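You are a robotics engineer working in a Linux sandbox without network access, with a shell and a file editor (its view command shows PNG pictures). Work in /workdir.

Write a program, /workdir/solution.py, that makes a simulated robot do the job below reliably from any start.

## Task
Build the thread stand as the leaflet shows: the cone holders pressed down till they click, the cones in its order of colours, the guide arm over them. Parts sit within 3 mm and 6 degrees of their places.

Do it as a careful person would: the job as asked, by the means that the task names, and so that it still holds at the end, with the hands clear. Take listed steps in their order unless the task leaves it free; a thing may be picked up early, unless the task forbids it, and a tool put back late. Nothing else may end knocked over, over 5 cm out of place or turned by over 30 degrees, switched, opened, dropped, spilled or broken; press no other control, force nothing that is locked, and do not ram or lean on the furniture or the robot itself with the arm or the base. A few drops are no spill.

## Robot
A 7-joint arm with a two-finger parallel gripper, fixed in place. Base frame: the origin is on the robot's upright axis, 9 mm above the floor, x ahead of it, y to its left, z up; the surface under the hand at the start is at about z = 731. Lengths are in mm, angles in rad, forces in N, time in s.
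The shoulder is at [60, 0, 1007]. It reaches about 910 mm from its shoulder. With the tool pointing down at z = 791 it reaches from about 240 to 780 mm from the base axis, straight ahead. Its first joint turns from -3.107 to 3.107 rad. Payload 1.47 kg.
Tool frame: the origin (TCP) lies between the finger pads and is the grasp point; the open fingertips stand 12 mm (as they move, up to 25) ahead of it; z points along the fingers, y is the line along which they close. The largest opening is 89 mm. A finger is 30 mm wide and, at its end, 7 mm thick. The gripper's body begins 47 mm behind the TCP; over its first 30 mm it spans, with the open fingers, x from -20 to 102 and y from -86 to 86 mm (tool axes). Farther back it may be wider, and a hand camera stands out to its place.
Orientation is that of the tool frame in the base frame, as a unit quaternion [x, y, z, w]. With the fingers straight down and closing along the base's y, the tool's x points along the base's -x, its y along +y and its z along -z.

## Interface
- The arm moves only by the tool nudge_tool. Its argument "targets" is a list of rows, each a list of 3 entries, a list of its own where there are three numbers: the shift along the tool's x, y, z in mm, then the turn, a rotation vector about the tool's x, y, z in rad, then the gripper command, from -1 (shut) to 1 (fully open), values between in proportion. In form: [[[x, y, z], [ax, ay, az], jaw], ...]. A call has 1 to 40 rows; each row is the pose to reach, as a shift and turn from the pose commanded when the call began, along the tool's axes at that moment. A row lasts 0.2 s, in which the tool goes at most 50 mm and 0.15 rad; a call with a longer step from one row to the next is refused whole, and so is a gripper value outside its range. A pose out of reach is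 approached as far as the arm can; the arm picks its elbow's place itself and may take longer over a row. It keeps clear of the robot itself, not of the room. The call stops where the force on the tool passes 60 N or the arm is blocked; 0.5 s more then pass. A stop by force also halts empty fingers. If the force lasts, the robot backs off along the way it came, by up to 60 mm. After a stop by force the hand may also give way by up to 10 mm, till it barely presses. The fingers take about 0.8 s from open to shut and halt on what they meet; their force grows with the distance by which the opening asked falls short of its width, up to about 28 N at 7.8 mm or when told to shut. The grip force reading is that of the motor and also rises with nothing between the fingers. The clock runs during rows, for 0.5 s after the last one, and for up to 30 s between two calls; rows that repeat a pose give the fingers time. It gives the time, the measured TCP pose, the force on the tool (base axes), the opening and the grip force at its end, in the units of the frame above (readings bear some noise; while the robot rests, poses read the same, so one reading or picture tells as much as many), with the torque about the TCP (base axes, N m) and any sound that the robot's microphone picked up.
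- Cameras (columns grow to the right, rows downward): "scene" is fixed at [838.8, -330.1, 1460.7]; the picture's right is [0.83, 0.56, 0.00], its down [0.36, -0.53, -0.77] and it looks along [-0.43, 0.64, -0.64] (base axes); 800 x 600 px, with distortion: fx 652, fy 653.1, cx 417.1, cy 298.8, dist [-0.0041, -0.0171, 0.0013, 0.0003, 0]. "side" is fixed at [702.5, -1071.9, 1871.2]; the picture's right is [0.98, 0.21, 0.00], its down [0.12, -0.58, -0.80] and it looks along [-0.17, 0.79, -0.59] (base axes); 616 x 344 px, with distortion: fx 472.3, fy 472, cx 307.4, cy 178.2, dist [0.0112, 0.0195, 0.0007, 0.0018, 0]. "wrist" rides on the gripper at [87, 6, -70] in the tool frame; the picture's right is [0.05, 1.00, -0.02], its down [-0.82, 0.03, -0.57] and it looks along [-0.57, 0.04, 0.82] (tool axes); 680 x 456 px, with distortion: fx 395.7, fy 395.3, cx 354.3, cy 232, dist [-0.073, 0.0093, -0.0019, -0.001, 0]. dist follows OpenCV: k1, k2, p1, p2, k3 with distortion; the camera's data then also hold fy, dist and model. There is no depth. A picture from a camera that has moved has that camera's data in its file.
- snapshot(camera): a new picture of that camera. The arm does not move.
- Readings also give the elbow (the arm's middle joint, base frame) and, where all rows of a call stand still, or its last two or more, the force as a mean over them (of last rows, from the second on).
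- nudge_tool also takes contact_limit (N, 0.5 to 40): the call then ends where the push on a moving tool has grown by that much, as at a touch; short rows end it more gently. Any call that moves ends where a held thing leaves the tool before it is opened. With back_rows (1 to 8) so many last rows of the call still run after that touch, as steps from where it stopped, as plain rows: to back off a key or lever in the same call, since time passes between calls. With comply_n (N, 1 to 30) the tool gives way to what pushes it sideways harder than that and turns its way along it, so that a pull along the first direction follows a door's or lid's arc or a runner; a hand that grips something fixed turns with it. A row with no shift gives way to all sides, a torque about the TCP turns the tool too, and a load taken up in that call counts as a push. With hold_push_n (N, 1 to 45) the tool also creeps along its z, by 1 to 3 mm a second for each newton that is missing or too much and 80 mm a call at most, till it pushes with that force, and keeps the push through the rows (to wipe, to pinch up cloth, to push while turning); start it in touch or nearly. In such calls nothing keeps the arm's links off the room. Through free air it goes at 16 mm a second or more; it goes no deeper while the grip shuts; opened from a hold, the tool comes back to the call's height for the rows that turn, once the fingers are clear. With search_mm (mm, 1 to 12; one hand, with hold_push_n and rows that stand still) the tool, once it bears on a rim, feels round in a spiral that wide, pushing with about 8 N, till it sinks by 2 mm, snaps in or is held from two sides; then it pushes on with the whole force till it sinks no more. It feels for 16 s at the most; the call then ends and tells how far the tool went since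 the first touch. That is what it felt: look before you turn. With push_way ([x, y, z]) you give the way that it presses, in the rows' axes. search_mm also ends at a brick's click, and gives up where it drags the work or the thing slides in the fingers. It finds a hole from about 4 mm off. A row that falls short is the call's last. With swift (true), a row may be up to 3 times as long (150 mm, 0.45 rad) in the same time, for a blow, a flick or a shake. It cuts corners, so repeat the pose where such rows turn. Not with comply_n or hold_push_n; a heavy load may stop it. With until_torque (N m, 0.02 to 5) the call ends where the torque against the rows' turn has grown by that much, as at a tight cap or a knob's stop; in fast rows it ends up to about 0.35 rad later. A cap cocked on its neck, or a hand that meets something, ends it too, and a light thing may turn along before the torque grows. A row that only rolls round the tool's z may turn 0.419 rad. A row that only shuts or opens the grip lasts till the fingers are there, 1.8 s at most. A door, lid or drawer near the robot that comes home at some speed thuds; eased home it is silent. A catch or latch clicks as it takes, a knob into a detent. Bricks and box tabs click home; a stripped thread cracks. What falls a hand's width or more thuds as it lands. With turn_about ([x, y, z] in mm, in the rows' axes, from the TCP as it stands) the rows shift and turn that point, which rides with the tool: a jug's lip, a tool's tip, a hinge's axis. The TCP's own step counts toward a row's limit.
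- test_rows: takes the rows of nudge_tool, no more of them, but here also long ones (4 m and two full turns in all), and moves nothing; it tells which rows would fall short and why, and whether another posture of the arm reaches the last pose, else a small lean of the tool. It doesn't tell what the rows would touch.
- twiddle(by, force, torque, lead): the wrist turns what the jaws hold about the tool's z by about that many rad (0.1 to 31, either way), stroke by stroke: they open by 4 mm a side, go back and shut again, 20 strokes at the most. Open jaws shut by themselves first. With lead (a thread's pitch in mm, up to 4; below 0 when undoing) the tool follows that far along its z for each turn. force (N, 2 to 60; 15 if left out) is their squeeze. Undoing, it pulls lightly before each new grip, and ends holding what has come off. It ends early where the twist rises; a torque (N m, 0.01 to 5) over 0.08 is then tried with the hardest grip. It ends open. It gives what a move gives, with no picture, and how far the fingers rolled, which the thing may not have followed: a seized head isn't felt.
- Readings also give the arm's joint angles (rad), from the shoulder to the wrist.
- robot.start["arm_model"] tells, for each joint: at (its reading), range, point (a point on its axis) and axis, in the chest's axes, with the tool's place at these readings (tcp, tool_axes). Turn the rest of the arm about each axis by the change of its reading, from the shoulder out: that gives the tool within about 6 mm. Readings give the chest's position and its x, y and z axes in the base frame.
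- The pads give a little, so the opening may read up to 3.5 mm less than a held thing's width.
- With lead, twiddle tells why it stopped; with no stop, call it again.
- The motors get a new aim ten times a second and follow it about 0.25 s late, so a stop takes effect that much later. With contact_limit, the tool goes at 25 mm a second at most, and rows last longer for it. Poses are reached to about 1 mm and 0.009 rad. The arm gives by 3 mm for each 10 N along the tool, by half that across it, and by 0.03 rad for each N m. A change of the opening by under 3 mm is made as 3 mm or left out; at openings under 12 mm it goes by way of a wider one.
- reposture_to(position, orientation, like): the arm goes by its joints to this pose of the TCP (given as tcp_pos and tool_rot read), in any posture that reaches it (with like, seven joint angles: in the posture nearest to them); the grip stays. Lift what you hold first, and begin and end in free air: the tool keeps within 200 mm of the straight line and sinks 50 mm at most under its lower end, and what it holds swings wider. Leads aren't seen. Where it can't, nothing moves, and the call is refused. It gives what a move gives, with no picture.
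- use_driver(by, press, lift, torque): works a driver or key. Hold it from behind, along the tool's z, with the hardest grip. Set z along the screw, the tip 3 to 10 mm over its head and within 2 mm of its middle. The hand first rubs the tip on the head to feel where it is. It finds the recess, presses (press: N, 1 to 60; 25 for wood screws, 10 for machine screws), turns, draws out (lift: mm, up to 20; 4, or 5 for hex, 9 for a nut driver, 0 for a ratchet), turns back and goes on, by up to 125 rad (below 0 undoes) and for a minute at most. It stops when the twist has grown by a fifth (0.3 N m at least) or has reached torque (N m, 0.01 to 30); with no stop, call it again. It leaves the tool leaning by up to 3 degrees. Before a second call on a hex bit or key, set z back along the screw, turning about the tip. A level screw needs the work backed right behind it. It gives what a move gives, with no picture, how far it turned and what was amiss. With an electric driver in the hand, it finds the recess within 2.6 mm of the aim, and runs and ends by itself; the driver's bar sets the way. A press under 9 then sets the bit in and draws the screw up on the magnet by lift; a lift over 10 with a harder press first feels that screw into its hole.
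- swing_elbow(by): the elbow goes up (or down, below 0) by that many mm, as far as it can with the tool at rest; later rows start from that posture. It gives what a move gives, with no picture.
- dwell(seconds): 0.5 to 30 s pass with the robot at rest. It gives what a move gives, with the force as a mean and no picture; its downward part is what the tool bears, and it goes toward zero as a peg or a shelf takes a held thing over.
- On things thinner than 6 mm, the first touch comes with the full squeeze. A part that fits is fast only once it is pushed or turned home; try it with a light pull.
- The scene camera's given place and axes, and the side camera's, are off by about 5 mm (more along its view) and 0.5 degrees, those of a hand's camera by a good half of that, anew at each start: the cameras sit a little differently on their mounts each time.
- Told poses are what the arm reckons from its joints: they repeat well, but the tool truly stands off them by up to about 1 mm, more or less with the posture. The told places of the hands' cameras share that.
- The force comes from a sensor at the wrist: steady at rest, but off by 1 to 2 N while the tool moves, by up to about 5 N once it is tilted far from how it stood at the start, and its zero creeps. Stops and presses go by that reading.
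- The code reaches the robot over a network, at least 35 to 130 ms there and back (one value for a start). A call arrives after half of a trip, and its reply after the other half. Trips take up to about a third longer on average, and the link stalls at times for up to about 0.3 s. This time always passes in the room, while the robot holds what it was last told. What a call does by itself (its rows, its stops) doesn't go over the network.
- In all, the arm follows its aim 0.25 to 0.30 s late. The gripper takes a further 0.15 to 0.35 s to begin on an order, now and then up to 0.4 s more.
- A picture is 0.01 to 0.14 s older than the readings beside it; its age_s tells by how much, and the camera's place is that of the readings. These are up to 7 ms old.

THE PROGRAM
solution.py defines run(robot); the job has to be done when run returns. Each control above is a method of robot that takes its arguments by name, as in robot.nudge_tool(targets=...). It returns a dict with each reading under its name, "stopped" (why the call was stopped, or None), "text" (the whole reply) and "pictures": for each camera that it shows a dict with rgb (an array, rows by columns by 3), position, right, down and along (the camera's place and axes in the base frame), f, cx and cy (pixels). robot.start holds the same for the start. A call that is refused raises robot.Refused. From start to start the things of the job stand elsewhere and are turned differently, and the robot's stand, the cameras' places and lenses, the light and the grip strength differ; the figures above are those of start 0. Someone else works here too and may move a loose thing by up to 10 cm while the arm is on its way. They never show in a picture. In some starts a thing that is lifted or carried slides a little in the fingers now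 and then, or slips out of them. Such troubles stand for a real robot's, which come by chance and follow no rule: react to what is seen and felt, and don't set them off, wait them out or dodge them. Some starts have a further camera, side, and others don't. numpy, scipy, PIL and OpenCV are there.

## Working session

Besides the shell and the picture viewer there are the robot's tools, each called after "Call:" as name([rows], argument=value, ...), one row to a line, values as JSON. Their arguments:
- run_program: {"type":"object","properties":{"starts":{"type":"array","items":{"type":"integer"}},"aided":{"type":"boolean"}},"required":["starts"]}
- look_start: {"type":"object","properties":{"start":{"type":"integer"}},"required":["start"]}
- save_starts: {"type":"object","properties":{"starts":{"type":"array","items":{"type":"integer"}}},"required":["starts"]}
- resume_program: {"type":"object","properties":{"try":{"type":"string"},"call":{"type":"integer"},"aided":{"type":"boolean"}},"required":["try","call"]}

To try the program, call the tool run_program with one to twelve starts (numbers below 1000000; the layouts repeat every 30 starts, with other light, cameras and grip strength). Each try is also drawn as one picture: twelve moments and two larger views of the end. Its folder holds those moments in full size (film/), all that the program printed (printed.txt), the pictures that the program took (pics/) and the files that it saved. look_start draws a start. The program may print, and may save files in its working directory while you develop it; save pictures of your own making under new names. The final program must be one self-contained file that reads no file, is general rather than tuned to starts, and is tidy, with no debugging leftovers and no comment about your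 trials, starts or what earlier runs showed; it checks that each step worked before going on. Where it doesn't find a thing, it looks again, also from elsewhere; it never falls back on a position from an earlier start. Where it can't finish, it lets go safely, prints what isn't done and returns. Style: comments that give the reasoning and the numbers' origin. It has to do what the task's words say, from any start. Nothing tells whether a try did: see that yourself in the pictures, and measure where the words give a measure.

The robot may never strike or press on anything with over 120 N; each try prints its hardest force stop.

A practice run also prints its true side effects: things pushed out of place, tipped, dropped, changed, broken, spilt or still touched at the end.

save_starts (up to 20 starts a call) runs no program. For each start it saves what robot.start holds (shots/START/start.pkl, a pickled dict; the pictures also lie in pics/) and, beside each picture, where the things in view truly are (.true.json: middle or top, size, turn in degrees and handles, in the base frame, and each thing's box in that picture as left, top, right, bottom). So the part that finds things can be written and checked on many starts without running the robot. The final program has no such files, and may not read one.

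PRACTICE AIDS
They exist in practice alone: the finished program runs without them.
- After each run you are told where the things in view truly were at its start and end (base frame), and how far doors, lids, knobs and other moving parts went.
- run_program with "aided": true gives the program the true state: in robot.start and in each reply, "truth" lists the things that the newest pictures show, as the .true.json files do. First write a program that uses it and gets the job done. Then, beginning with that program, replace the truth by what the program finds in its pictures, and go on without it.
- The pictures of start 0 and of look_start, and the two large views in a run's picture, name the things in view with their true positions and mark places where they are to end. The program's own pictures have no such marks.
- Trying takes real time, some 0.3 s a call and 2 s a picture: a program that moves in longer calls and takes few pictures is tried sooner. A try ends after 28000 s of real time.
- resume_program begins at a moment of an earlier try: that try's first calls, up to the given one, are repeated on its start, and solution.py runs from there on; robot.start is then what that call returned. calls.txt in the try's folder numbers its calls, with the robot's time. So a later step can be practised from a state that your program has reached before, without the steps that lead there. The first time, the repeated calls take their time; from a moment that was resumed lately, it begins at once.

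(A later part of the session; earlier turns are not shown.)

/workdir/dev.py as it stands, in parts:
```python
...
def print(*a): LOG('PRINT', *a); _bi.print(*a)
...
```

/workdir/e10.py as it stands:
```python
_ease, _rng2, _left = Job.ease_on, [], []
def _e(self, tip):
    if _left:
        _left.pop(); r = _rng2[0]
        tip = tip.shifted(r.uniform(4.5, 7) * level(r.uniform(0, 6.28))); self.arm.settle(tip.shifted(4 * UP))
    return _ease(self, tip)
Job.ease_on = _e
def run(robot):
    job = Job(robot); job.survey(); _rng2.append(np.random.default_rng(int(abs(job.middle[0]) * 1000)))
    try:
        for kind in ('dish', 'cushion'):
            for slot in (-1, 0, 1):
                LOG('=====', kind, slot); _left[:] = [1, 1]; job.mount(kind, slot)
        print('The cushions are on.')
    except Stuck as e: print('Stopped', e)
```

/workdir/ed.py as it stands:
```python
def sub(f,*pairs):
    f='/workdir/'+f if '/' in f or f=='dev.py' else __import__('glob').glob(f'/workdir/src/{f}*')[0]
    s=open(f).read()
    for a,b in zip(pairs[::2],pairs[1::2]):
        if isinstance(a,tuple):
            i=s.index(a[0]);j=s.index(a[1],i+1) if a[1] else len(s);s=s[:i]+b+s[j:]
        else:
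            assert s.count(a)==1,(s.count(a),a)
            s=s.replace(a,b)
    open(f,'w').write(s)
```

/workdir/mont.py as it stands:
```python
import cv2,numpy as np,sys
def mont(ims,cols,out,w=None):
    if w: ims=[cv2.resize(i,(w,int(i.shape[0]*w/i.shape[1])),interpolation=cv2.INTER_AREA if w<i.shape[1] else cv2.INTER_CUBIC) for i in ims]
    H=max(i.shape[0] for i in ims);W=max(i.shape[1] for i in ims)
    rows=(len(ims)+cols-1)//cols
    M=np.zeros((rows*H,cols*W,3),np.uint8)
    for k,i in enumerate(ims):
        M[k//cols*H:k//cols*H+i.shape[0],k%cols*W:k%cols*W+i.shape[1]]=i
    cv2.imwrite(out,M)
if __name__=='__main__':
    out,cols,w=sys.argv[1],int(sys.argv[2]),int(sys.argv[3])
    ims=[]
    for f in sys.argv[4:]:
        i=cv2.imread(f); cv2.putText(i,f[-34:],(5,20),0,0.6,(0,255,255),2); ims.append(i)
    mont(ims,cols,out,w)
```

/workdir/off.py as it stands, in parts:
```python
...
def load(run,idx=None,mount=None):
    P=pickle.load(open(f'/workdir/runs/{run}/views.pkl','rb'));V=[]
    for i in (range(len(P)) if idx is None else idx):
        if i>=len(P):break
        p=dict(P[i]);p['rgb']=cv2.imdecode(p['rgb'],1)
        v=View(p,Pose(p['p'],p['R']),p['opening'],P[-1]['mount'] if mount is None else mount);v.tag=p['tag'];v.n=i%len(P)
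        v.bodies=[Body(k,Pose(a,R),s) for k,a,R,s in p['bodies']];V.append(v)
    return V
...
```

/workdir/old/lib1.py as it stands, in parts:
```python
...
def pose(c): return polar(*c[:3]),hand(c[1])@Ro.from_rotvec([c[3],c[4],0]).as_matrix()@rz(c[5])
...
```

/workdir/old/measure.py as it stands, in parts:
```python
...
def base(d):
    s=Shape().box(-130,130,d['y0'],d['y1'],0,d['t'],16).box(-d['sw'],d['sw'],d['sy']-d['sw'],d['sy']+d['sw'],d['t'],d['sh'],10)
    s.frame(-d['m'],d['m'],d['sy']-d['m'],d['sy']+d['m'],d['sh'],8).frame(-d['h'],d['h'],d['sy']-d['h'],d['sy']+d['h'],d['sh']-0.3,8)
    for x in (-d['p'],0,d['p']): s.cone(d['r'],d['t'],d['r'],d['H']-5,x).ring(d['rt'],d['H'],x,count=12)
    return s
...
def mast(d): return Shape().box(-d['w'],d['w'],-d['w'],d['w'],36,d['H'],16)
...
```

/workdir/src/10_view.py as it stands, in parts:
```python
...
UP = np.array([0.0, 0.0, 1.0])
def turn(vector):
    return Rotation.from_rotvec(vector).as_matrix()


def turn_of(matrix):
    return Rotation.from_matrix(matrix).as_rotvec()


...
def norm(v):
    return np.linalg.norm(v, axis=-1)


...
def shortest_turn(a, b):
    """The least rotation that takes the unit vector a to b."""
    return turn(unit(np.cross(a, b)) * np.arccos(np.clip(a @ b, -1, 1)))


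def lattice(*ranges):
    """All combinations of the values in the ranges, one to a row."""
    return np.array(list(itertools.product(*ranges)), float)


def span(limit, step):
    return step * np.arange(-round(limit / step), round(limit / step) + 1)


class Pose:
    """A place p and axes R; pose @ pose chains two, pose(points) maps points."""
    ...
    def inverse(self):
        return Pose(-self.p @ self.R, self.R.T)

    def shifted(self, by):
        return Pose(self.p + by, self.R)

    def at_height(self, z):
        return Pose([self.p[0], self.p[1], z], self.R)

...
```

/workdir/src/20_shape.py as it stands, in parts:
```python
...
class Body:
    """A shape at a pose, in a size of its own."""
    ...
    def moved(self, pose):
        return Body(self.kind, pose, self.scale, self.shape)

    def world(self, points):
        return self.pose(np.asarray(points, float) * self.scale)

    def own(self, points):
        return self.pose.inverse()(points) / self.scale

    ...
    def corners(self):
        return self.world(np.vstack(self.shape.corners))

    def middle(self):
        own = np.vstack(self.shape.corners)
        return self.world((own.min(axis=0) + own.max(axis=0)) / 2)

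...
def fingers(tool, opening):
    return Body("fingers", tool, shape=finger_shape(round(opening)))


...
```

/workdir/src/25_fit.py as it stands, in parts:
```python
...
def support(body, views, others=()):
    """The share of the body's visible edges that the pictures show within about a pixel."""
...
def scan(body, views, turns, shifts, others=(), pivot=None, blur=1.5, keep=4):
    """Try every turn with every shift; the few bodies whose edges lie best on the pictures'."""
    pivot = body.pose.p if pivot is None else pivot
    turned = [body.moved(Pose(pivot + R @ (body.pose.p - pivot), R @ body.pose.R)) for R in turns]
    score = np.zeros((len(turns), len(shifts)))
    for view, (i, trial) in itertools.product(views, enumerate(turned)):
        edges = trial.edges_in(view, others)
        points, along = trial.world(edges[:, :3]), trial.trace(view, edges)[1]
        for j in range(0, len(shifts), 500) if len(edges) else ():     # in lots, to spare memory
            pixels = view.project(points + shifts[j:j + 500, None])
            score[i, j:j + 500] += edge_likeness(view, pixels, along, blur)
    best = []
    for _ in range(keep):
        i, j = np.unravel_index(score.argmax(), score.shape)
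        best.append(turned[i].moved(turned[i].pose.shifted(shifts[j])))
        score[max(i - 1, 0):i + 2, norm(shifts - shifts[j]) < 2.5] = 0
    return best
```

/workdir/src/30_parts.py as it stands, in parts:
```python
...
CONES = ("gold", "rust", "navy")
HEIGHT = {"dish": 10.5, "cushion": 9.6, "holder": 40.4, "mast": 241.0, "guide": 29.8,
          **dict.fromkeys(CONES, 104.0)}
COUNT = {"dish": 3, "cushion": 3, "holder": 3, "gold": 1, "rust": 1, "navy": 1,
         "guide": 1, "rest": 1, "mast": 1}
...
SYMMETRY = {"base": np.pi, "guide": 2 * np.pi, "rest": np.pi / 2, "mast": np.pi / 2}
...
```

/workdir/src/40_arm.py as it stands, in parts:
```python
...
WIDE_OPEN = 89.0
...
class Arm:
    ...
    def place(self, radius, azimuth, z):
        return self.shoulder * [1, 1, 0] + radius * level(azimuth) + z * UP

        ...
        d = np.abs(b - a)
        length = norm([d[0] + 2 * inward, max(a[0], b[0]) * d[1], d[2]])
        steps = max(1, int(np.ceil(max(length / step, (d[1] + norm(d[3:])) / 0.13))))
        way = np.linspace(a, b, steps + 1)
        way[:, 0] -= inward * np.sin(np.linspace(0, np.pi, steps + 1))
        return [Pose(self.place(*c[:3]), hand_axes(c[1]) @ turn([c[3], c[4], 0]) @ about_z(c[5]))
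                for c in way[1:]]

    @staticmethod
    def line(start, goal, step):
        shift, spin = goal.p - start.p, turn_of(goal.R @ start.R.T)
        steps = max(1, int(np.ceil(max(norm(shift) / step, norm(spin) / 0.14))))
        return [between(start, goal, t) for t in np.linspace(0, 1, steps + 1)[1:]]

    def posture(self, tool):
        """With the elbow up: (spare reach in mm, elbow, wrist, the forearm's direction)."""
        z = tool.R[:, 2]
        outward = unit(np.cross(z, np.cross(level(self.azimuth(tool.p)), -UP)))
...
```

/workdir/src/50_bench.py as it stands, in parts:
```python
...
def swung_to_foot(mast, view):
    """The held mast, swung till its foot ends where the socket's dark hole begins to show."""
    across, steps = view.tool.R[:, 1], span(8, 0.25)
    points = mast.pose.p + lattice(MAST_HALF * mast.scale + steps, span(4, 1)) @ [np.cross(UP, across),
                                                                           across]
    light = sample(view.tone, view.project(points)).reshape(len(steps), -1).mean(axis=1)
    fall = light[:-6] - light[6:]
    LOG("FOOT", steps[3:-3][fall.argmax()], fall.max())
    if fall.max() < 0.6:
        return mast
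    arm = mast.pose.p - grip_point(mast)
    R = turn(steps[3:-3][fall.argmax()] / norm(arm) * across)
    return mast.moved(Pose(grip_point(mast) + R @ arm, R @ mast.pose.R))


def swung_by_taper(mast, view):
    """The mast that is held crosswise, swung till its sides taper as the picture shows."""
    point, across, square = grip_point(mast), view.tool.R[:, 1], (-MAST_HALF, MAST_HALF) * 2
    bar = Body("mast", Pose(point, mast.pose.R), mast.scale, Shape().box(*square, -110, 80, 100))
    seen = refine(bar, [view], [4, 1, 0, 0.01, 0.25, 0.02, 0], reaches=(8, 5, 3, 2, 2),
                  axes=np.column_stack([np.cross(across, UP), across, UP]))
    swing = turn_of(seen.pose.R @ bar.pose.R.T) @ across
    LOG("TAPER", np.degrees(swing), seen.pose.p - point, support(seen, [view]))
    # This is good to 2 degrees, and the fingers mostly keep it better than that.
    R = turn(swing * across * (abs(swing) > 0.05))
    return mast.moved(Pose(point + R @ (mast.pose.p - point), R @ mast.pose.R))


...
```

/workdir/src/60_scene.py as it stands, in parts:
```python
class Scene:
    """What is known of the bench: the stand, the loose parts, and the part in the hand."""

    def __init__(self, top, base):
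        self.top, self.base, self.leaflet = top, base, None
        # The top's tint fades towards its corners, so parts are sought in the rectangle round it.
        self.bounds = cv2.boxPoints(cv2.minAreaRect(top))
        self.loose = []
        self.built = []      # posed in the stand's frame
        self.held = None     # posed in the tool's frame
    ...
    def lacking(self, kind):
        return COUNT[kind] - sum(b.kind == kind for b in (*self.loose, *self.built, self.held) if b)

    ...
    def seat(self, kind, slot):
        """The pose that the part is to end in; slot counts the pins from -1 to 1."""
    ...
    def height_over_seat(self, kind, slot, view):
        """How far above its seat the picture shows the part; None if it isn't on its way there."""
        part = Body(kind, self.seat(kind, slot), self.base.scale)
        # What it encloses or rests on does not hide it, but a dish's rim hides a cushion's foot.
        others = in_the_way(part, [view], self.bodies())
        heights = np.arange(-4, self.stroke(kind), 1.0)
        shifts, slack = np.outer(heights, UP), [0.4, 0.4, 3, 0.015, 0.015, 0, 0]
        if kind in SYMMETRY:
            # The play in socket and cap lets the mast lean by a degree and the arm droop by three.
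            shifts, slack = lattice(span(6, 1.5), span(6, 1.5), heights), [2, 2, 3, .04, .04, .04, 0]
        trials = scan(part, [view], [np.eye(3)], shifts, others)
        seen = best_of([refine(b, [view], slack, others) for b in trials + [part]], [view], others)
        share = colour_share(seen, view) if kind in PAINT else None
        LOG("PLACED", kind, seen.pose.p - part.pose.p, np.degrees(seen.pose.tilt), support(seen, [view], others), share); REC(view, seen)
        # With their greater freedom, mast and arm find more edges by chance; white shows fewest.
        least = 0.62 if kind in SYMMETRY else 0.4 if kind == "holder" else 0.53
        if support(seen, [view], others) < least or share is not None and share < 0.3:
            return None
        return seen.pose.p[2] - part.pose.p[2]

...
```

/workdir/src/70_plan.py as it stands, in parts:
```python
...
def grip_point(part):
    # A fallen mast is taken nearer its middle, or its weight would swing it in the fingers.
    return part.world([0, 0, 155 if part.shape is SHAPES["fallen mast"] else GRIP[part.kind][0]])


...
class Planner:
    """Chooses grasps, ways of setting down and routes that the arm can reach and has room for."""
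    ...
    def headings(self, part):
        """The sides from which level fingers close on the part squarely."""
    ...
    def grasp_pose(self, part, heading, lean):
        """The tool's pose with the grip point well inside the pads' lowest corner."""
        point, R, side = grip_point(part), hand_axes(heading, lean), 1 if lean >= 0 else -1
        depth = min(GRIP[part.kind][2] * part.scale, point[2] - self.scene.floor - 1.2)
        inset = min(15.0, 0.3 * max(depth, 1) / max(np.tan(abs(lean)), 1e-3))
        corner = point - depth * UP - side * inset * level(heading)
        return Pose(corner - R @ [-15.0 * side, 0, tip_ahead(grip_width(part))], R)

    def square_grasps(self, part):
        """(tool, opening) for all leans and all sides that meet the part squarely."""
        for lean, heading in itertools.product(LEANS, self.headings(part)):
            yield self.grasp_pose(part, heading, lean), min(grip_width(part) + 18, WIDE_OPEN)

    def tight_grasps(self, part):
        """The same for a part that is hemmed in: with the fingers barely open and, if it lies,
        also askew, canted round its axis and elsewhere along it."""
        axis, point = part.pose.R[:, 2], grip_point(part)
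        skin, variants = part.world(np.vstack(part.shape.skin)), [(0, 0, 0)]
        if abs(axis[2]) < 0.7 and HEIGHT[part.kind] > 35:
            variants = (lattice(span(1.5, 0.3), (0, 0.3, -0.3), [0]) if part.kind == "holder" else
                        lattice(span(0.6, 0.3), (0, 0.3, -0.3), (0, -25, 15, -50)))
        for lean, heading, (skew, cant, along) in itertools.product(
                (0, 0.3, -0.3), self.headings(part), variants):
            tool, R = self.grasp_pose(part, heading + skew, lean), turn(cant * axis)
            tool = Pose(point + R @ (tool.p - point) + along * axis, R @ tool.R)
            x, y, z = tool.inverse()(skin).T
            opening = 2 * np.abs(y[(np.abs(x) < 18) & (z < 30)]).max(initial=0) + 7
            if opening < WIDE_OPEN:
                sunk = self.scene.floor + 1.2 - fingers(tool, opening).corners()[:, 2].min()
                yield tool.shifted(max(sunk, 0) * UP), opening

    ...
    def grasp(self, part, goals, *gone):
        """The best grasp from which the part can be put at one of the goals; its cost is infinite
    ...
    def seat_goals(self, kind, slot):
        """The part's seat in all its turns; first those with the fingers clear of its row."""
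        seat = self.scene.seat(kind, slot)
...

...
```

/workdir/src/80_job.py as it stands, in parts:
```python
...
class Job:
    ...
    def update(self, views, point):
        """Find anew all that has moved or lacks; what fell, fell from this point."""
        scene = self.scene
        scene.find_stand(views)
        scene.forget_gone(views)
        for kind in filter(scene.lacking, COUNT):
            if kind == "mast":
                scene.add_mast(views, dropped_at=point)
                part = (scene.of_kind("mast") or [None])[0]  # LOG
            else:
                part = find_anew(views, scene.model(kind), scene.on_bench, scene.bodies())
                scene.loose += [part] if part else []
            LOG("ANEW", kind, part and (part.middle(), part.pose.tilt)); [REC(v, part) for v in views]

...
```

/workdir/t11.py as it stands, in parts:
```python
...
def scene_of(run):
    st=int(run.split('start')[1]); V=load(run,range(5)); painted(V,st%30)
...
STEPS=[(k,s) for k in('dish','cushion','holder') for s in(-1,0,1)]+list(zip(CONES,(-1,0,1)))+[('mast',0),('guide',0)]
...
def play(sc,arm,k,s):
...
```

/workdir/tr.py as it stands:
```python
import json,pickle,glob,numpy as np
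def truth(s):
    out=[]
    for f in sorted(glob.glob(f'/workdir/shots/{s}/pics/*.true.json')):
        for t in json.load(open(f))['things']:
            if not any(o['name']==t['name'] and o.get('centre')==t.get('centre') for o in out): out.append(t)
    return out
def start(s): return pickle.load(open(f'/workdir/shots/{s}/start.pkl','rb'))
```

```bash
cd /workdir && python3 - <<'E'
from ed import sub
sub('70',('    def tight_grasps','    @staticmethod\n    def in_hand'),'''    def askew(self, part):
        """Poses of the tool for a lying part: askew, canted round its axis, elsewhere along it."""
        axis, point = part.pose.R[:, 2], grip_point(part)
        variants = (lattice(span(1.5, 0.3), (0, 0.3, -0.3), [0]) if part.kind == "holder" else
                    lattice(span(0.6, 0.3), (0, 0.3, -0.3), (0, -25, 15, -50)))
        for lean, heading, (skew, cant, along) in itertools.product(
                (0, 0.3, -0.3), self.headings(part), variants):
            tool = self.grasp_pose(part, heading + skew, lean)
            yield tool.turned(turn(cant * axis), point).shifted(along * axis)

    def tipped(self, part):
        """Poses of the tool that are tipped as the part is, from all sides, also less deep."""
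        axis, point = part.pose.R[:, 2] * np.sign(part.pose.R[2, 2]), grip_point(part)
        tip = turn_of(shortest_turn(UP, axis))
        for rise, share, lean, heading in itertools.product(
                (0, 3), (1, 0.6), (0, 0.3, -0.3), np.arange(24) * np.pi / 12):
            tool = self.grasp_pose(part, heading, lean)
            yield tool.turned(turn(share * tip), point).shifted(rise * axis)

    def tight_grasps(self, part):
        """(tool, opening) for a part that is hemmed in, with the fingers barely open."""
        skin = part.world(np.vstack(part.shape.skin))
        tools = (self.tipped(part) if abs(part.pose.R[2, 2]) > 0.7 else
                 self.askew(part) if HEIGHT[part.kind] > 35 else
                 (tool for tool, _ in self.square_grasps(part)))
        for tool in tools:
            x, y, z = tool.inverse()(skin).T
            opening = 2 * np.abs(y[(np.abs(x) < 18) & (z < 30)]).max(initial=0) + 7
            if opening < WIDE_OPEN:
                sunk = self.scene.floor + 1.2 - fingers(tool, opening).corners()[:, 2].min()
                yield tool.shifted(max(sunk, 0) * UP), opening

''')
sub('10','''    def at_height(self, z):''','''    def turned(self, R, pivot):
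        return Pose(pivot + R @ (self.p - pivot), R @ self.R)

    def at_height(self, z):''')
sub('25','''body.moved(Pose(pivot + R @ (body.pose.p - pivot), R @ body.pose.R))''','''body.moved(body.pose.turned(R, pivot))''')
sub('50','''    arm = mast.pose.p - grip_point(mast)
    R = turn(steps[3:-3][fall.argmax()] / norm(arm) * across)
    return mast.moved(Pose(grip_point(mast) + R @ arm, R @ mast.pose.R))
''','''    swing = steps[3:-3][fall.argmax()] / norm(mast.pose.p - grip_point(mast))
    return mast.moved(mast.pose.turned(turn(swing * across), grip_point(mast)))
''','''    R = turn(swing * across * (abs(swing) > 0.05))
    return mast.moved(Pose(point + R @ (mast.pose.p - point), R @ mast.pose.R))
''','''    return mast.moved(mast.pose.turned(turn(swing * across * (abs(swing) > 0.05)), point))
''')
sub('60','''        # With their greater freedom, mast and arm find more edges by chance; white shows fewest.
        least = 0.62 if kind in SYMMETRY else 0.4 if kind == "holder" else 0.53
        if support(seen, [view], others) < least or share is not None and share < 0.3:
''','''        edges, paint = SHOWS[kind]
        if support(seen, [view], others) < edges or share is not None and share < paint:
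''','''class Scene:
''','''# The least shares of its edges and of its paint that a part shows when it is in its place. A white
# holder has faint edges; mast and arm, which may lean, find many by chance.
SHOWS = {"dish": (0.6, 0.65), "cushion": (0.53, 0.85), "holder": (0.4, 0.4), "mast": (0.62, 0),
         "guide": (0.62, 0.2), **dict.fromkeys(CONES, (0.5, 0.4))}


class Scene:
''')
sub('80','''        for kind in filter(scene.lacking, COUNT):
            if kind == "mast":''','''        for kind in [kind for kind in COUNT for _ in range(scene.lacking(kind))]:
            if kind == "mast":''')
E
sed -n 30,80p t11.py; grep -n "^SIGHT cushion" runs/032_start15/log.txt | tail -2; python3 off.py 032_start15 "[-9,-8,-7,-6,-13,-12]" 3 520
```

```text
def play(sc,arm,k,s):
    job=Job.__new__(Job); job.arm,job.scene,job.plan=arm,sc,Planner(arm,sc); out=''
    for i in range(4):
        job.stopovers=i
        try: part,goals,direct=job.choose(k,s)
        except Trouble: return out+'X'
        tool=job.plan.grasp(part,goals).tool; held=job.plan.in_hand(part,tool)
        t2=job.plan.setting(held,goals,sc.obstacles(part))[0]
        out+=('D' if direct else 's')+"'"*(int(arm.awkward(tool))+int(arm.awkward(t2)))
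        if direct: return out
        new=held.moved(t2@held.pose)
        if k in('dish','guide') and new.pose.tilt>1: new=Body(k,Pose(new.pose.p,about_z(new.pose.yaw)).at_height(sc.floor),new.scale)
        elif k in('dish','guide'): new=Body(k,new.pose,new.scale)
        elif new.pose.tilt>1 and k!='mast':
            ax=new.pose.R[:,2]; new=laid(new.moved(Pose(new.pose.p,shortest_turn(ax,unit(unit(ax*[1,1,0])-0.1*UP))@new.pose.R)),sc.floor)
        sc.replace(part,new)
    return out+'L'
if __name__=='__main__':
    from collections import Counter
    kinds=sys.argv[1].split(','); near=int(sys.argv[2]); C=Counter(); t0=time.time(); worst=0
    for run in sorted(glob.glob('runs/020_*')):
        sc0,arm=scene_of(run[5:]); rng=np.random.default_rng(1)
        for _ in range(int(sys.argv[3])):
            sc,k,s,b=case(sc0,arm,rng,kinds,near); t=time.time(); C['%.1f %s'%(b.pose.tilt,play(sc,arm,k,s))]+=1; worst=max(worst,time.time()-t)
    print(kinds,near,sorted(C.items()),round(time.time()-t0),round(worst))
714:SIGHT cushion [470.84  54.25 754.86] [ 0.1   0.28 -0.04] yaw 9.155 tilt 0.231 sup 0.895 col 1.0
845:SIGHT cushion [470.78  54.41 754.65] [-0.    0.15 -0.04] yaw 8.841 tilt 0.223 sup 0.869 col 1.0
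```

View /workdir/v/a.png

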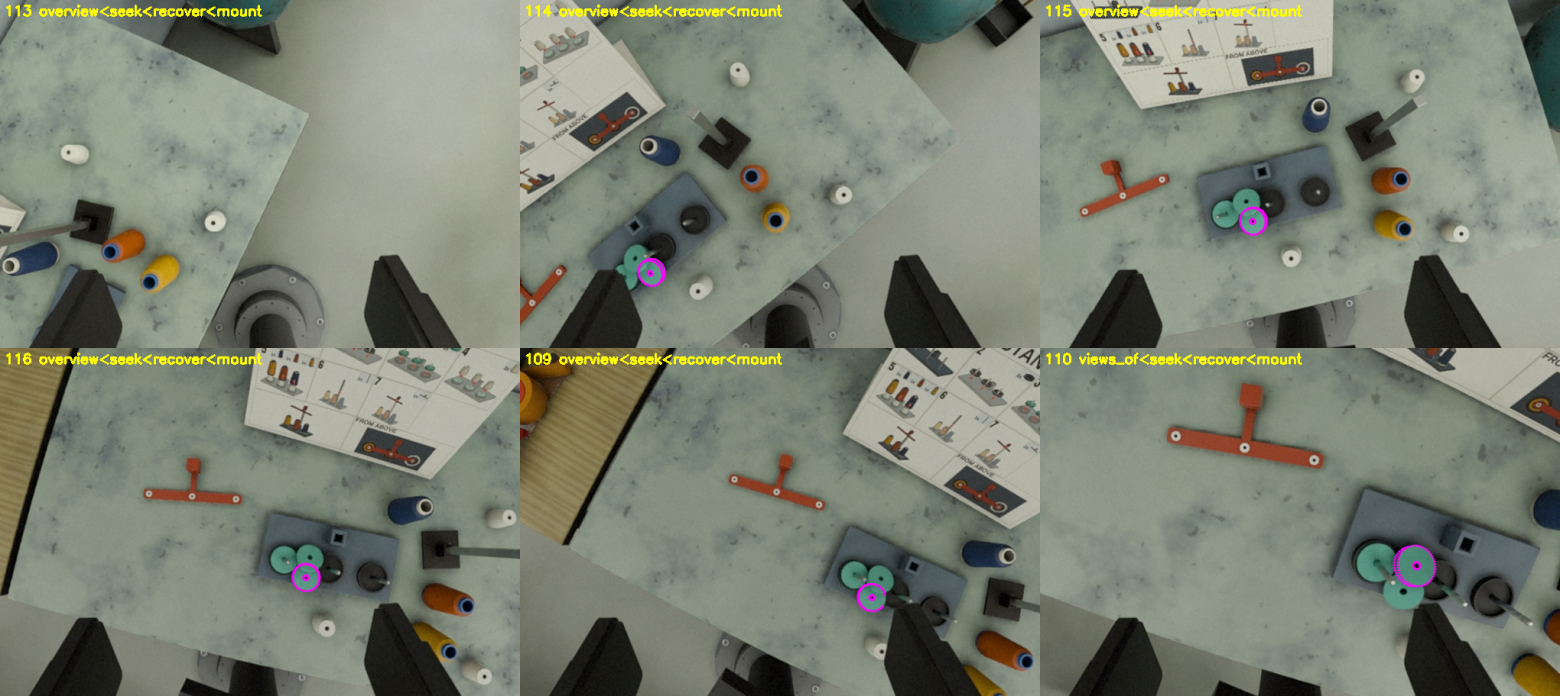

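```bash
cd /workdir && cat > t21.py <<'E'
from t11 import *
for run in sorted(glob.glob('runs/032_*')):
    run=run[5:]; sc0,arm=scene_of(run)
    P=pickle.load(open(f'runs/{run}/views.pkl','rb')); seen=[]; base=sc0.base; out=[]
    for p in P[6:]:
        for k,a,R,s in p['bodies']:
            b=Body(k,Pose(a,R),s)
            if k=='base': base=b
            if k=='cushion' and ('views_of' in p['tag'] or 'overview' in p['tag']) and abs(R[2,2])<0.99 and all(norm(b.middle()-o.middle())>4 for o in seen):
                seen.append(b)
                sc=copy.copy(sc0); sc.base=base; sc.loose=[x for x in sc0.loose if x.kind not in('dish','cushion')]+[b]
                sc.built=[Body(k,sc.base.pose.inverse()@sc.seat(k,s),sc.base.scale) for k,s in STEPS[:4]]
                t=time.time(); pl=Planner(arm,sc); g=pl.grasp(b,pl.seat_goals('cushion',0))
                out.append('%s t%.2f c%.1f %s %.0fs'%(base.own(b.middle()).astype(int),np.arccos(abs(R[2,2])),g.cost,play(sc,arm,'cushion',0),time.time()-t))
    print(run,*out,sep='\n  ')
E
python3 t21.py
```

```text
032_start124
  [-70  46  22] t0.21 c4.0 D 0s
  [-96  43  23] t0.25 c2.1 D 0s
  [-36 -15  24] t0.30 c4.2 D 0s
  [ 35 -11  24] t0.32 c4.7 D 0s
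  [143  19  11] t0.35 c4.2 D 0s
  [ 90 -11  38] t1.57 c3.8 D 14s
032_start128
  [-83 -49  15] t0.55 c3.5 D 0s
  [-26 -52  12] t0.42 c4.7 D 0s
  [ 86 -13  40] t1.40 c6.8 D 19s
  [101  -4  45] t1.28 cinf X 21s
032_start130
  [-57 -55  11] t0.36 c3.4 D 1s
  [-91  14  45] t1.27 c1.0 D 4s
  [-28 -54  12] t0.37 c3.6 D 1s
  [10 23 34] t0.65 c3.9 D 0s
  [139 -58  11] t0.32 c4.4 D 0s
032_start15
  [-94  44  23] t0.26 c1.5 D 0s
  [-74 -53  12] t0.37 c4.0 D 1s
  [-38 -19  24] t0.27 c4.3 D 2s
  [-42  12  32] t0.39 c2.9 D 2s
  [-39 -24  23] t0.23 c6.3 D 0s
032_start2
  [-83  12  40] t1.57 c9.5 D 12s
  [-34  12  26] t0.35 c4.2 D 2s
  [38 32 23] t0.24 c4.1 D 3s
  [-40  27  22] t0.25 c4.9 D 2s
032_start5
  [-100  -56   12] t0.35 c3.2 D 0s
  [-325   13   24] t1.57 c3.0 D 10s
  [32 -3 26] t0.39 c3.1 D 0s
  [133  15  17] t0.59 c3.3 D 0s
  [ 54 -31  23] t0.28 c3.8 D 2s
```

```bash
cd /workdir && awk '/^##/{p=($2~/128/)} p' /tmp/o.txt | grep -v "no it in its place" | cut -c1-80 | tail -12; cat src/*.py e10.py dev.py drop.py | sed 's/\* 1000)))$/* 1000) + 1))/' > solution.py; echo "SEED = 1
DROP_P = collections.defaultdict(float)" >> solution.py; python3 -m py_compile solution.py; grep -n "1000) + 1" solution.py | cut -c1-60
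```

```text
595 1 | PLACED [ 0.24 -0.03 -4.89] 0.307 0.406 0.163
618 1 | ANEW (([ 445.35, -175.84, 776.07]), 1.7445624489864324)
619 1 | TRUE ((446, -176, 775), 81)
669 1 | PLACED [0.08 0.06 2.28] 0.064 0.423 0.32
679 1 | PLACED [0.08 0.02 2.48] 0.061 0.4 0.306
701 1 | ANEW (([ 455.16, -189.62, 781.02]), 1.85757085791629)
702 1 | TRUE ((456, -190, 780), 106)
703 1 | it lies where the hand can't take it
730 1 | ANEW (([ 455.19, -189.61, 780.64]), 1.2828075390374338)
731 1 | TRUE ((456, -190, 780), 106)
784 1 | PLACED [ 0.01 0.51 -0.47] 0.286 0.903 0.971
785 1 | PRINT The cushions are on.
2304:    job = Job(robot); job.survey(); _rng2.append(np.ran
```

Call:
run_program(starts=[130,2,15,7,12,21], aided=true)

```text
start 130: the program ran to its end; ended at 750 s after 371 calls; force stops 0; side effects: none; picture: runs/033_start130/film.png
truly, at the start (base frame, mm): spool dish middle [432.0, 614.0, 736.0], turned -154.0 degrees; spool cushion middle [283.0, 361.0, 735.0], turned -16.0 degrees; gold topstitch cone middle [174.0, 427.0, 786.0], turned 74.0 degrees; spool dish middle [16.0, 694.0, 736.0], turned 41.0 degrees; spool cushion middle [556.0, 522.0, 735.0], turned -21.0 degrees; rust topstitch cone middle [680.0, 125.0, 786.0], turned -160.0 degrees; spool dish middle [138.0, 539.0, 736.0], turned 169.0 degrees; spool cushion middle [-49.0, 613.0, 735.0], turned -121.0 degrees; navy topstitch cone middle [440.0, 203.0, 786.0], turned 72.0 degrees; square mast middle [699.0, 447.0, 867.0], turned 121.0 degrees; thread guide arm middle [161.0, 755.0, 746.0], turned 23.0 degrees; cone holder middle [525.0, 95.0, 752.0], turned 173.0 degrees; cone holder middle [532.0, 225.0, 752.0], turned 162.0 degrees; cone holder middle [367.0, 318.0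, 752.0], turned 168.0 degrees; thread stand base middle [392.0, 462.0, 779.0], turned -34.0 degrees
truly, at the end (base frame, mm): spool dish middle [455.0, 391.0, 750.0], turned 111.0 degrees; spool cushion middle [456.0, 392.0, 754.0], turned 169.0 degrees; gold topstitch cone middle [174.0, 427.0, 786.0], turned 74.0 degrees; spool dish middle [379.0, 444.0, 750.0], turned -116.0 degrees; spool cushion middle [378.0, 444.0, 754.0], turned 77.0 degrees; rust topstitch cone middle [680.0, 125.0, 786.0], turned -160.0 degrees; spool dish middle [302.0, 496.0, 750.0], turned 54.0 degrees; spool cushion middle [302.0, 496.0, 754.0], turned 164.0 degrees; navy topstitch cone middle [440.0, 203.0, 786.0], turned 72.0 degrees; square mast middle [699.0, 447.0, 867.0], turned 121.0 degrees; thread guide arm middle [161.0, 755.0, 746.0], turned 23.0 degrees; cone holder middle [525.0, 95.0, 752.0], turned 173.0 degrees; cone holder middle [532.0, 225.0, 752.0], turned 162.0 degrees; cone holder middle [366.0, 318.0, 752.0], turned 167.0 degrees; thread stand base middle [392.0, 462.0, 779.0], turned -34.0 degrees; mast rest middle [680.0, 462.0, 749.0], turned -67.0 degrees
The cushions are on.

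start 2: the program ran to its end; ended at 1166 s after 503 calls; force stops 0; side effects: none; picture: runs/033_start2/film.png
truly, at the start (base frame, mm): spool dish middle [246.0, 326.0, 751.0], turned -97.0 degrees; spool cushion middle [79.0, 426.0, 751.0], turned -120.0 degrees; gold topstitch cone middle [789.0, 146.0, 799.0], turned -66.0 degrees; spool dish middle [314.0, 260.0, 751.0], turned -45.0 degrees; spool cushion middle [318.0, 460.0, 751.0], turned 39.0 degrees; rust topstitch cone middle [380.0, 149.0, 799.0], turned -56.0 degrees; spool dish middle [195.0, 431.0, 751.0], turned 6.0 degrees; spool cushion middle [162.0, 537.0, 751.0], turned -156.0 degrees; navy topstitch cone middle [549.0, 369.0, 799.0], turned 9.0 degrees; square mast middle [667.0, 151.0, 875.0], turned 28.0 degrees; thread guide arm middle [340.0, 601.0, 761.0], turned -64.0 degrees; cone holder middle [488.0, 46.0, 767.0], turned 73.0 degrees; cone holder middle [529.0, 107.0, 767.0], turned -82.0 degrees; cone holder middle [405.0, 87.0, 767.0], turned -49.0 degrees; thread stand base middle [461.0, 283.0, 792.0], turned -65.0 degrees
truly, at the end (base frame, mm): spool dish middle [457.0, 255.0, 765.0], turned 135.0 degrees; spool cushion middle [389.0, 311.0, 768.0], turned 17.0 degrees; gold topstitch cone middle [789.0, 146.0, 799.0], turned -66.0 degrees; spool dish middle [524.0, 199.0, 765.0], turned -161.0 degrees; spool cushion middle [457.0, 255.0, 816.0], turned -55.0 degrees; rust topstitch cone middle [380.0, 149.0, 799.0], turned -56.0 degrees; spool dish middle [390.0, 311.0, 765.0], turned -100.0 degrees; spool cushion middle [465.0, 252.0, 788.0], turned -112.0 degrees; navy topstitch cone middle [549.0, 369.0, 799.0], turned 9.0 degrees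; square mast middle [667.0, 151.0, 875.0], turned 28.0 degrees; thread guide arm middle [340.0, 601.0, 761.0], turned -64.0 degrees; cone holder middle [488.0, 46.0, 767.0], turned 73.0 degrees; cone holder middle [529.0, 107.0, 767.0], turned -82.0 degrees; cone holder middle [405.0, 87.0, 767.0], turned -49.0 degrees; thread stand base middle [470.0, 271.0, 792.0], turned -39.0 degrees; mast rest middle [691.0, 162.0, 764.0], turned -69.0 degrees
solution.py:525: RuntimeWarning: divide by zero encountered in divide
  narrow.solids = [planes / [1, share, 1, 1] for planes in shape.solids]
solution.py:525: RuntimeWarning: invalid value encountered in divide
  narrow.solids = [planes / [1, share, 1, 1] for planes in shape.solids]
solution.py:255: RuntimeWarning: invalid value encountered in matmul
  gap = planes[:, 3] + grow - points @ planes[:, :3].T
solution.py:257: RuntimeWarning: invalid value encountered in divide
  when = gap / np.where(np.abs(rate) < 1e-9, 1e-9, rate)
solution.py:265: RuntimeWarning: invalid value encountered in matmul
  return np.min([(points @ s[:, :3].T - s[:, 3]).max(axis=1) for s in self.solids], axis=0)
Stopped

start 15: the program ran to its end; ended at 647 s after 326 calls; force stops 0; side effects: ts pad1 is still touched; picture: runs/033_start15/film.png
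truly, at the start (base frame, mm): spool dish middle [357.0, 139.0, 740.0], turned 157.0 degrees; spool cushion middle [322.0, -44.0, 739.0], turned 166.0 degrees; gold topstitch cone middle [527.0, -261.0, 788.0], turned 15.0 degrees; spool dish middle [372.0, 299.0, 740.0], turned 33.0 degrees; spool cushion middle [638.0, 124.0, 739.0], turned -119.0 degrees; rust topstitch cone middle [417.0, -225.0, 788.0], turned -12.0 degrees; spool dish middle [519.0, 511.0, 740.0], turned -34.0 degrees; spool cushion middle [353.0, 431.0, 739.0], turned 117.0 degrees; navy topstitch cone middle [654.0, -35.0, 788.0], turned -60.0 degrees; square mast middle [628.0, -234.0, 867.0], turned -109.0 degrees; thread guide arm middle [559.0, 366.0, 750.0], turned -86.0 degrees; cone holder middle [431.0, -302.0, 755.0], turned -88.0 degrees; cone holder middle [385.0, -6.0, 755.0], turned 163.0 degrees; cone holder middle [539.0, -366.0, 755.0], turned 161.0 degrees; thread stand base middle [523.0, 18.0, 781.0], turned -82.0 degrees
truly, at the end (base frame, mm): spool dish middle [502.0, 16.0, 754.0], turned 49.0 degrees; spool cushion middle [489.0, 105.0, 757.0], turned -70.0 degrees; gold topstitch cone middle [527.0, -261.0, 788.0], turned 15.0 degrees; spool dish middle [489.0, 106.0, 754.0], turned -92.0 degrees; spool cushion middle [501.0, -74.0, 1093.0], turned -48.0 degrees; rust topstitch cone middle [417.0, -225.0, 788.0], turned -12.0 degrees; spool dish middle [514.0, -74.0, 754.0], turned 174.0 degrees; spool cushion middle [501.0, 15.0, 757.0], turned -5.0 degrees; navy topstitch cone middle [654.0, -35.0, 788.0], turned -60.0 degrees; square mast middle [628.0, -234.0, 867.0], turned -109.0 degrees; thread guide arm middle [559.0, 366.0, 750.0], turned -86.0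 degrees; cone holder middle [431.0, -302.0, 755.0], turned -88.0 degrees; cone holder middle [385.0, -6.0, 755.0], turned 163.0 degrees; cone holder middle [539.0, -366.0, 755.0], turned 161.0 degrees; thread stand base middle [523.0, 19.0, 781.0], turned -82.0 degrees; mast rest middle [628.0, -234.0, 752.0], turned -111.0 degrees
CRASH IndexError('list index out of range')

start 7: the program ran to its end; ended at 756 s after 381 calls; force stops 0; side effects: none; picture: runs/033_start7/film.png
truly, at the start (base frame, mm): spool dish middle [296.0, 77.0, 750.0], turned -80.0 degrees; spool cushion middle [348.0, 211.0, 750.0], turned -3.0 degrees; gold topstitch cone middle [582.0, -423.0, 799.0], turned -14.0 degrees; spool dish middle [358.0, 327.0, 750.0], turned -129.0 degrees; spool cushion middle [467.0, 470.0, 750.0], turned 69.0 degrees; rust topstitch cone middle [487.0, -386.0, 799.0], turned 98.0 degrees; spool dish middle [464.0, 287.0, 750.0], turned 107.0 degrees; spool cushion middle [386.0, 113.0, 750.0], turned 84.0 degrees; navy topstitch cone middle [427.0, -242.0, 799.0], turned -72.0 degrees; square mast middle [503.0, -259.0, 879.0], turned 118.0 degrees; thread guide arm middle [602.0, 233.0, 760.0], turned -153.0 degrees; cone holder middle [337.0, -62.0, 766.0], turned 20.0 degrees; cone holder middle [350.0, -361.0, 766.0], turned -110.0 degrees; cone holder middle [369.0, -155.0, 766.0], turned -11.0 degrees; thread stand base middle [498.0, -2.0, 792.0], turned -99.0 degrees
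truly, at the end (base frame, mm): spool dish middle [478.0, 4.0, 764.0], turned 156.0 degrees; spool cushion middle [493.0, 95.0, 768.0], turned -68.0 degrees; gold topstitch cone middle [582.0, -423.0, 799.0], turned -14.0 degrees; spool dish middle [462.0, -85.0, 764.0], turned 84.0 degrees; spool cushion middle [462.0, -85.0, 768.0], turned 13.0 degrees; rust topstitch cone middle [487.0, -386.0, 799.0], turned 98.0 degrees; spool dish middle [493.0, 95.0, 764.0], turned -19.0 degrees; spool cushion middle [478.0, 5.0, 768.0], turned -30.0 degrees; navy topstitch cone middle [427.0, -242.0, 799.0], turned -72.0 degrees; square mast middle [503.0, -259.0, 879.0], turned 118.0 degrees; thread guide arm middle [602.0, 233.0, 760.0], turned -153.0 degrees; cone holder middle [337.0, -62.0, 766.0], turned 20.0 degrees; cone holder middle [350.0, -361.0, 766.0], turned -110.0 degrees; cone holder middle [369.0, -155.0, 766.0], turned -11.0 degrees; thread stand base middle [499.0, 0.0, 792.0], turned -100.0 degrees; mast rest middle [529.0, -257.0, 763.0], turned -63.0 degrees
solution.py:525: RuntimeWarning: divide by zero encountered in divide
  narrow.solids = [planes / [1, share, 1, 1] for planes in shape.solids]
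solution.py:525: RuntimeWarning: invalid value encountered in divide
  narrow.solids = [planes / [1, share, 1, 1] for planes in shape.solids]
solution.py:255: RuntimeWarning: invalid value encountered in matmul
  gap = planes[:, 3] + grow - points @ planes[:, :3].T
The cushions are on.

start 12: the program ran to its end; ended at 752 s after 378 calls; force stops 0; side effects: none; picture: runs/033_start12/film.png
truly, at the start (base frame, mm): spool dish middle [410.0, 208.0, 744.0], turned -144.0 degrees; spool cushion middle [195.0, 507.0, 743.0], turned 96.0 degrees; gold topstitch cone middle [299.0, 342.0, 790.0], turned -134.0 degrees; spool dish middle [33.0, 706.0, 744.0], turned -87.0 degrees; spool cushion middle [169.0, 703.0, 743.0], turned 49.0 degrees; rust topstitch cone middle [831.0, 213.0, 790.0], turned -84.0 degrees; spool dish middle [137.0, 383.0, 744.0], turned -27.0 degrees; spool cushion middle [60.0, 605.0, 743.0], turned -109.0 degrees; navy topstitch cone middle [691.0, 295.0, 790.0], turned 144.0 degrees; square mast middle [660.0, 171.0, 865.0], turned 95.0 degrees; thread guide arm middle [289.0, 591.0, 753.0], turned -72.0 degrees; cone holder middle [738.0, -18.0, 759.0], turned -38.0 degrees; cone holder middle [651.0, 18.0, 759.0], turned -24.0 degrees; cone holder middle [575.0, 25.0, 759.0], turned -140.0 degrees; thread stand base middle [481.0, 350.0, 783.0], turned -46.0 degrees
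truly, at the end (base frame, mm): spool dish middle [465.0, 337.0, 757.0], turned 103.0 degrees; spool cushion middle [524.0, 275.0, 760.0], turned 153.0 degrees; gold topstitch cone middle [299.0, 342.0, 790.0], turned -134.0 degrees; spool dish middle [525.0, 274.0, 757.0], turned 96.0 degrees; spool cushion middle [465.0, 336.0, 760.0], turned -74.0 degrees; rust topstitch cone middle [831.0, 213.0, 790.0], turned -84.0 degrees; spool dish middle [406.0, 398.0, 757.0], turned -150.0 degrees; spool cushion middle [406.0, 398.0, 760.0], turned 52.0 degrees; navy topstitch cone middle [691.0, 295.0, 790.0], turned 144.0 degrees; square mast middle [660.0, 171.0, 865.0], turned 95.0 degrees; thread guide arm middle [289.0, 591.0, 753.0], turned -73.0 degrees; cone holder middle [738.0, -18.0, 759.0], turned -38.0 degrees; cone holder middle [651.0, 18.0, 759.0], turned -24.0 degrees; cone holder middle [575.0, 25.0, 759.0], turned -140.0 degrees; thread stand base middle [481.0, 351.0, 783.0], turned -46.0 degrees; mast rest middle [660.0, 171.0, 756.0], turned -76.0 degrees
The cushions are on.

start 21: the program ran to its end; ended at 783 s after 387 calls; force stops 0; side effects: none; picture: runs/033_start21/film.png
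truly, at the start (base frame, mm): spool dish middle [352.0, 256.0, 750.0], turned -51.0 degrees; spool cushion middle [444.0, 209.0, 750.0], turned 157.0 degrees; gold topstitch cone middle [799.0, -116.0, 799.0], turned -30.0 degrees; spool dish middle [169.0, 477.0, 750.0], turned -97.0 degrees; spool cushion middle [243.0, 415.0, 750.0], turned -65.0 degrees; rust topstitch cone middle [520.0, 151.0, 799.0], turned 131.0 degrees; spool dish middle [283.0, 355.0, 750.0], turned 89.0 degrees; spool cushion middle [190.0, 645.0, 750.0], turned -153.0 degrees; navy topstitch cone middle [669.0, 16.0, 799.0], turned -142.0 degrees; square mast middle [751.0, 175.0, 879.0], turned 59.0 degrees; thread guide arm middle [359.0, 550.0, 760.0], turned 12.0 degrees; cone holder middle [670.0, -126.0, 766.0], turned 100.0 degrees; cone holder middle [548.0, 6.0, 766.0], turned -73.0 degrees; cone holder middle [853.0, 150.0, 766.0], turned -164.0 degrees
truly, at the end (base frame, mm): spool dish middle [482.0, 333.0, 764.0], turned -130.0 degrees; spool cushion middle [482.0, 334.0, 768.0], turned 31.0 degrees; gold topstitch cone middle [799.0, -116.0, 799.0], turned -30.0 degrees; spool dish middle [553.0, 277.0, 764.0], turned 149.0 degrees; spool cushion middle [553.0, 277.0, 768.0], turned 5.0 degrees; rust topstitch cone middle [520.0, 151.0, 799.0], turned 131.0 degrees; spool dish middle [626.0, 222.0, 764.0], turned -36.0 degrees; spool cushion middle [626.0, 222.0, 768.0], turned -119.0 degrees; navy topstitch cone middle [669.0, 16.0, 799.0], turned -142.0 degrees; square mast middle [751.0, 175.0, 879.0], turned 59.0 degrees; thread guide arm middle [359.0, 550.0, 760.0], turned 12.0 degrees; cone holder middle [670.0, -126.0, 766.0], turned 100.0 degrees; cone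 holder middle [548.0, 6.0, 766.0], turned -73.0 degrees; cone holder middle [853.0, 150.0, 766.0], turned -164.0 degrees; thread stand base middle [567.0, 295.0, 792.0], turned -38.0 degrees; mast rest middle [751.0, 175.0, 763.0], turned -37.0 degrees
The cushions are on.
```

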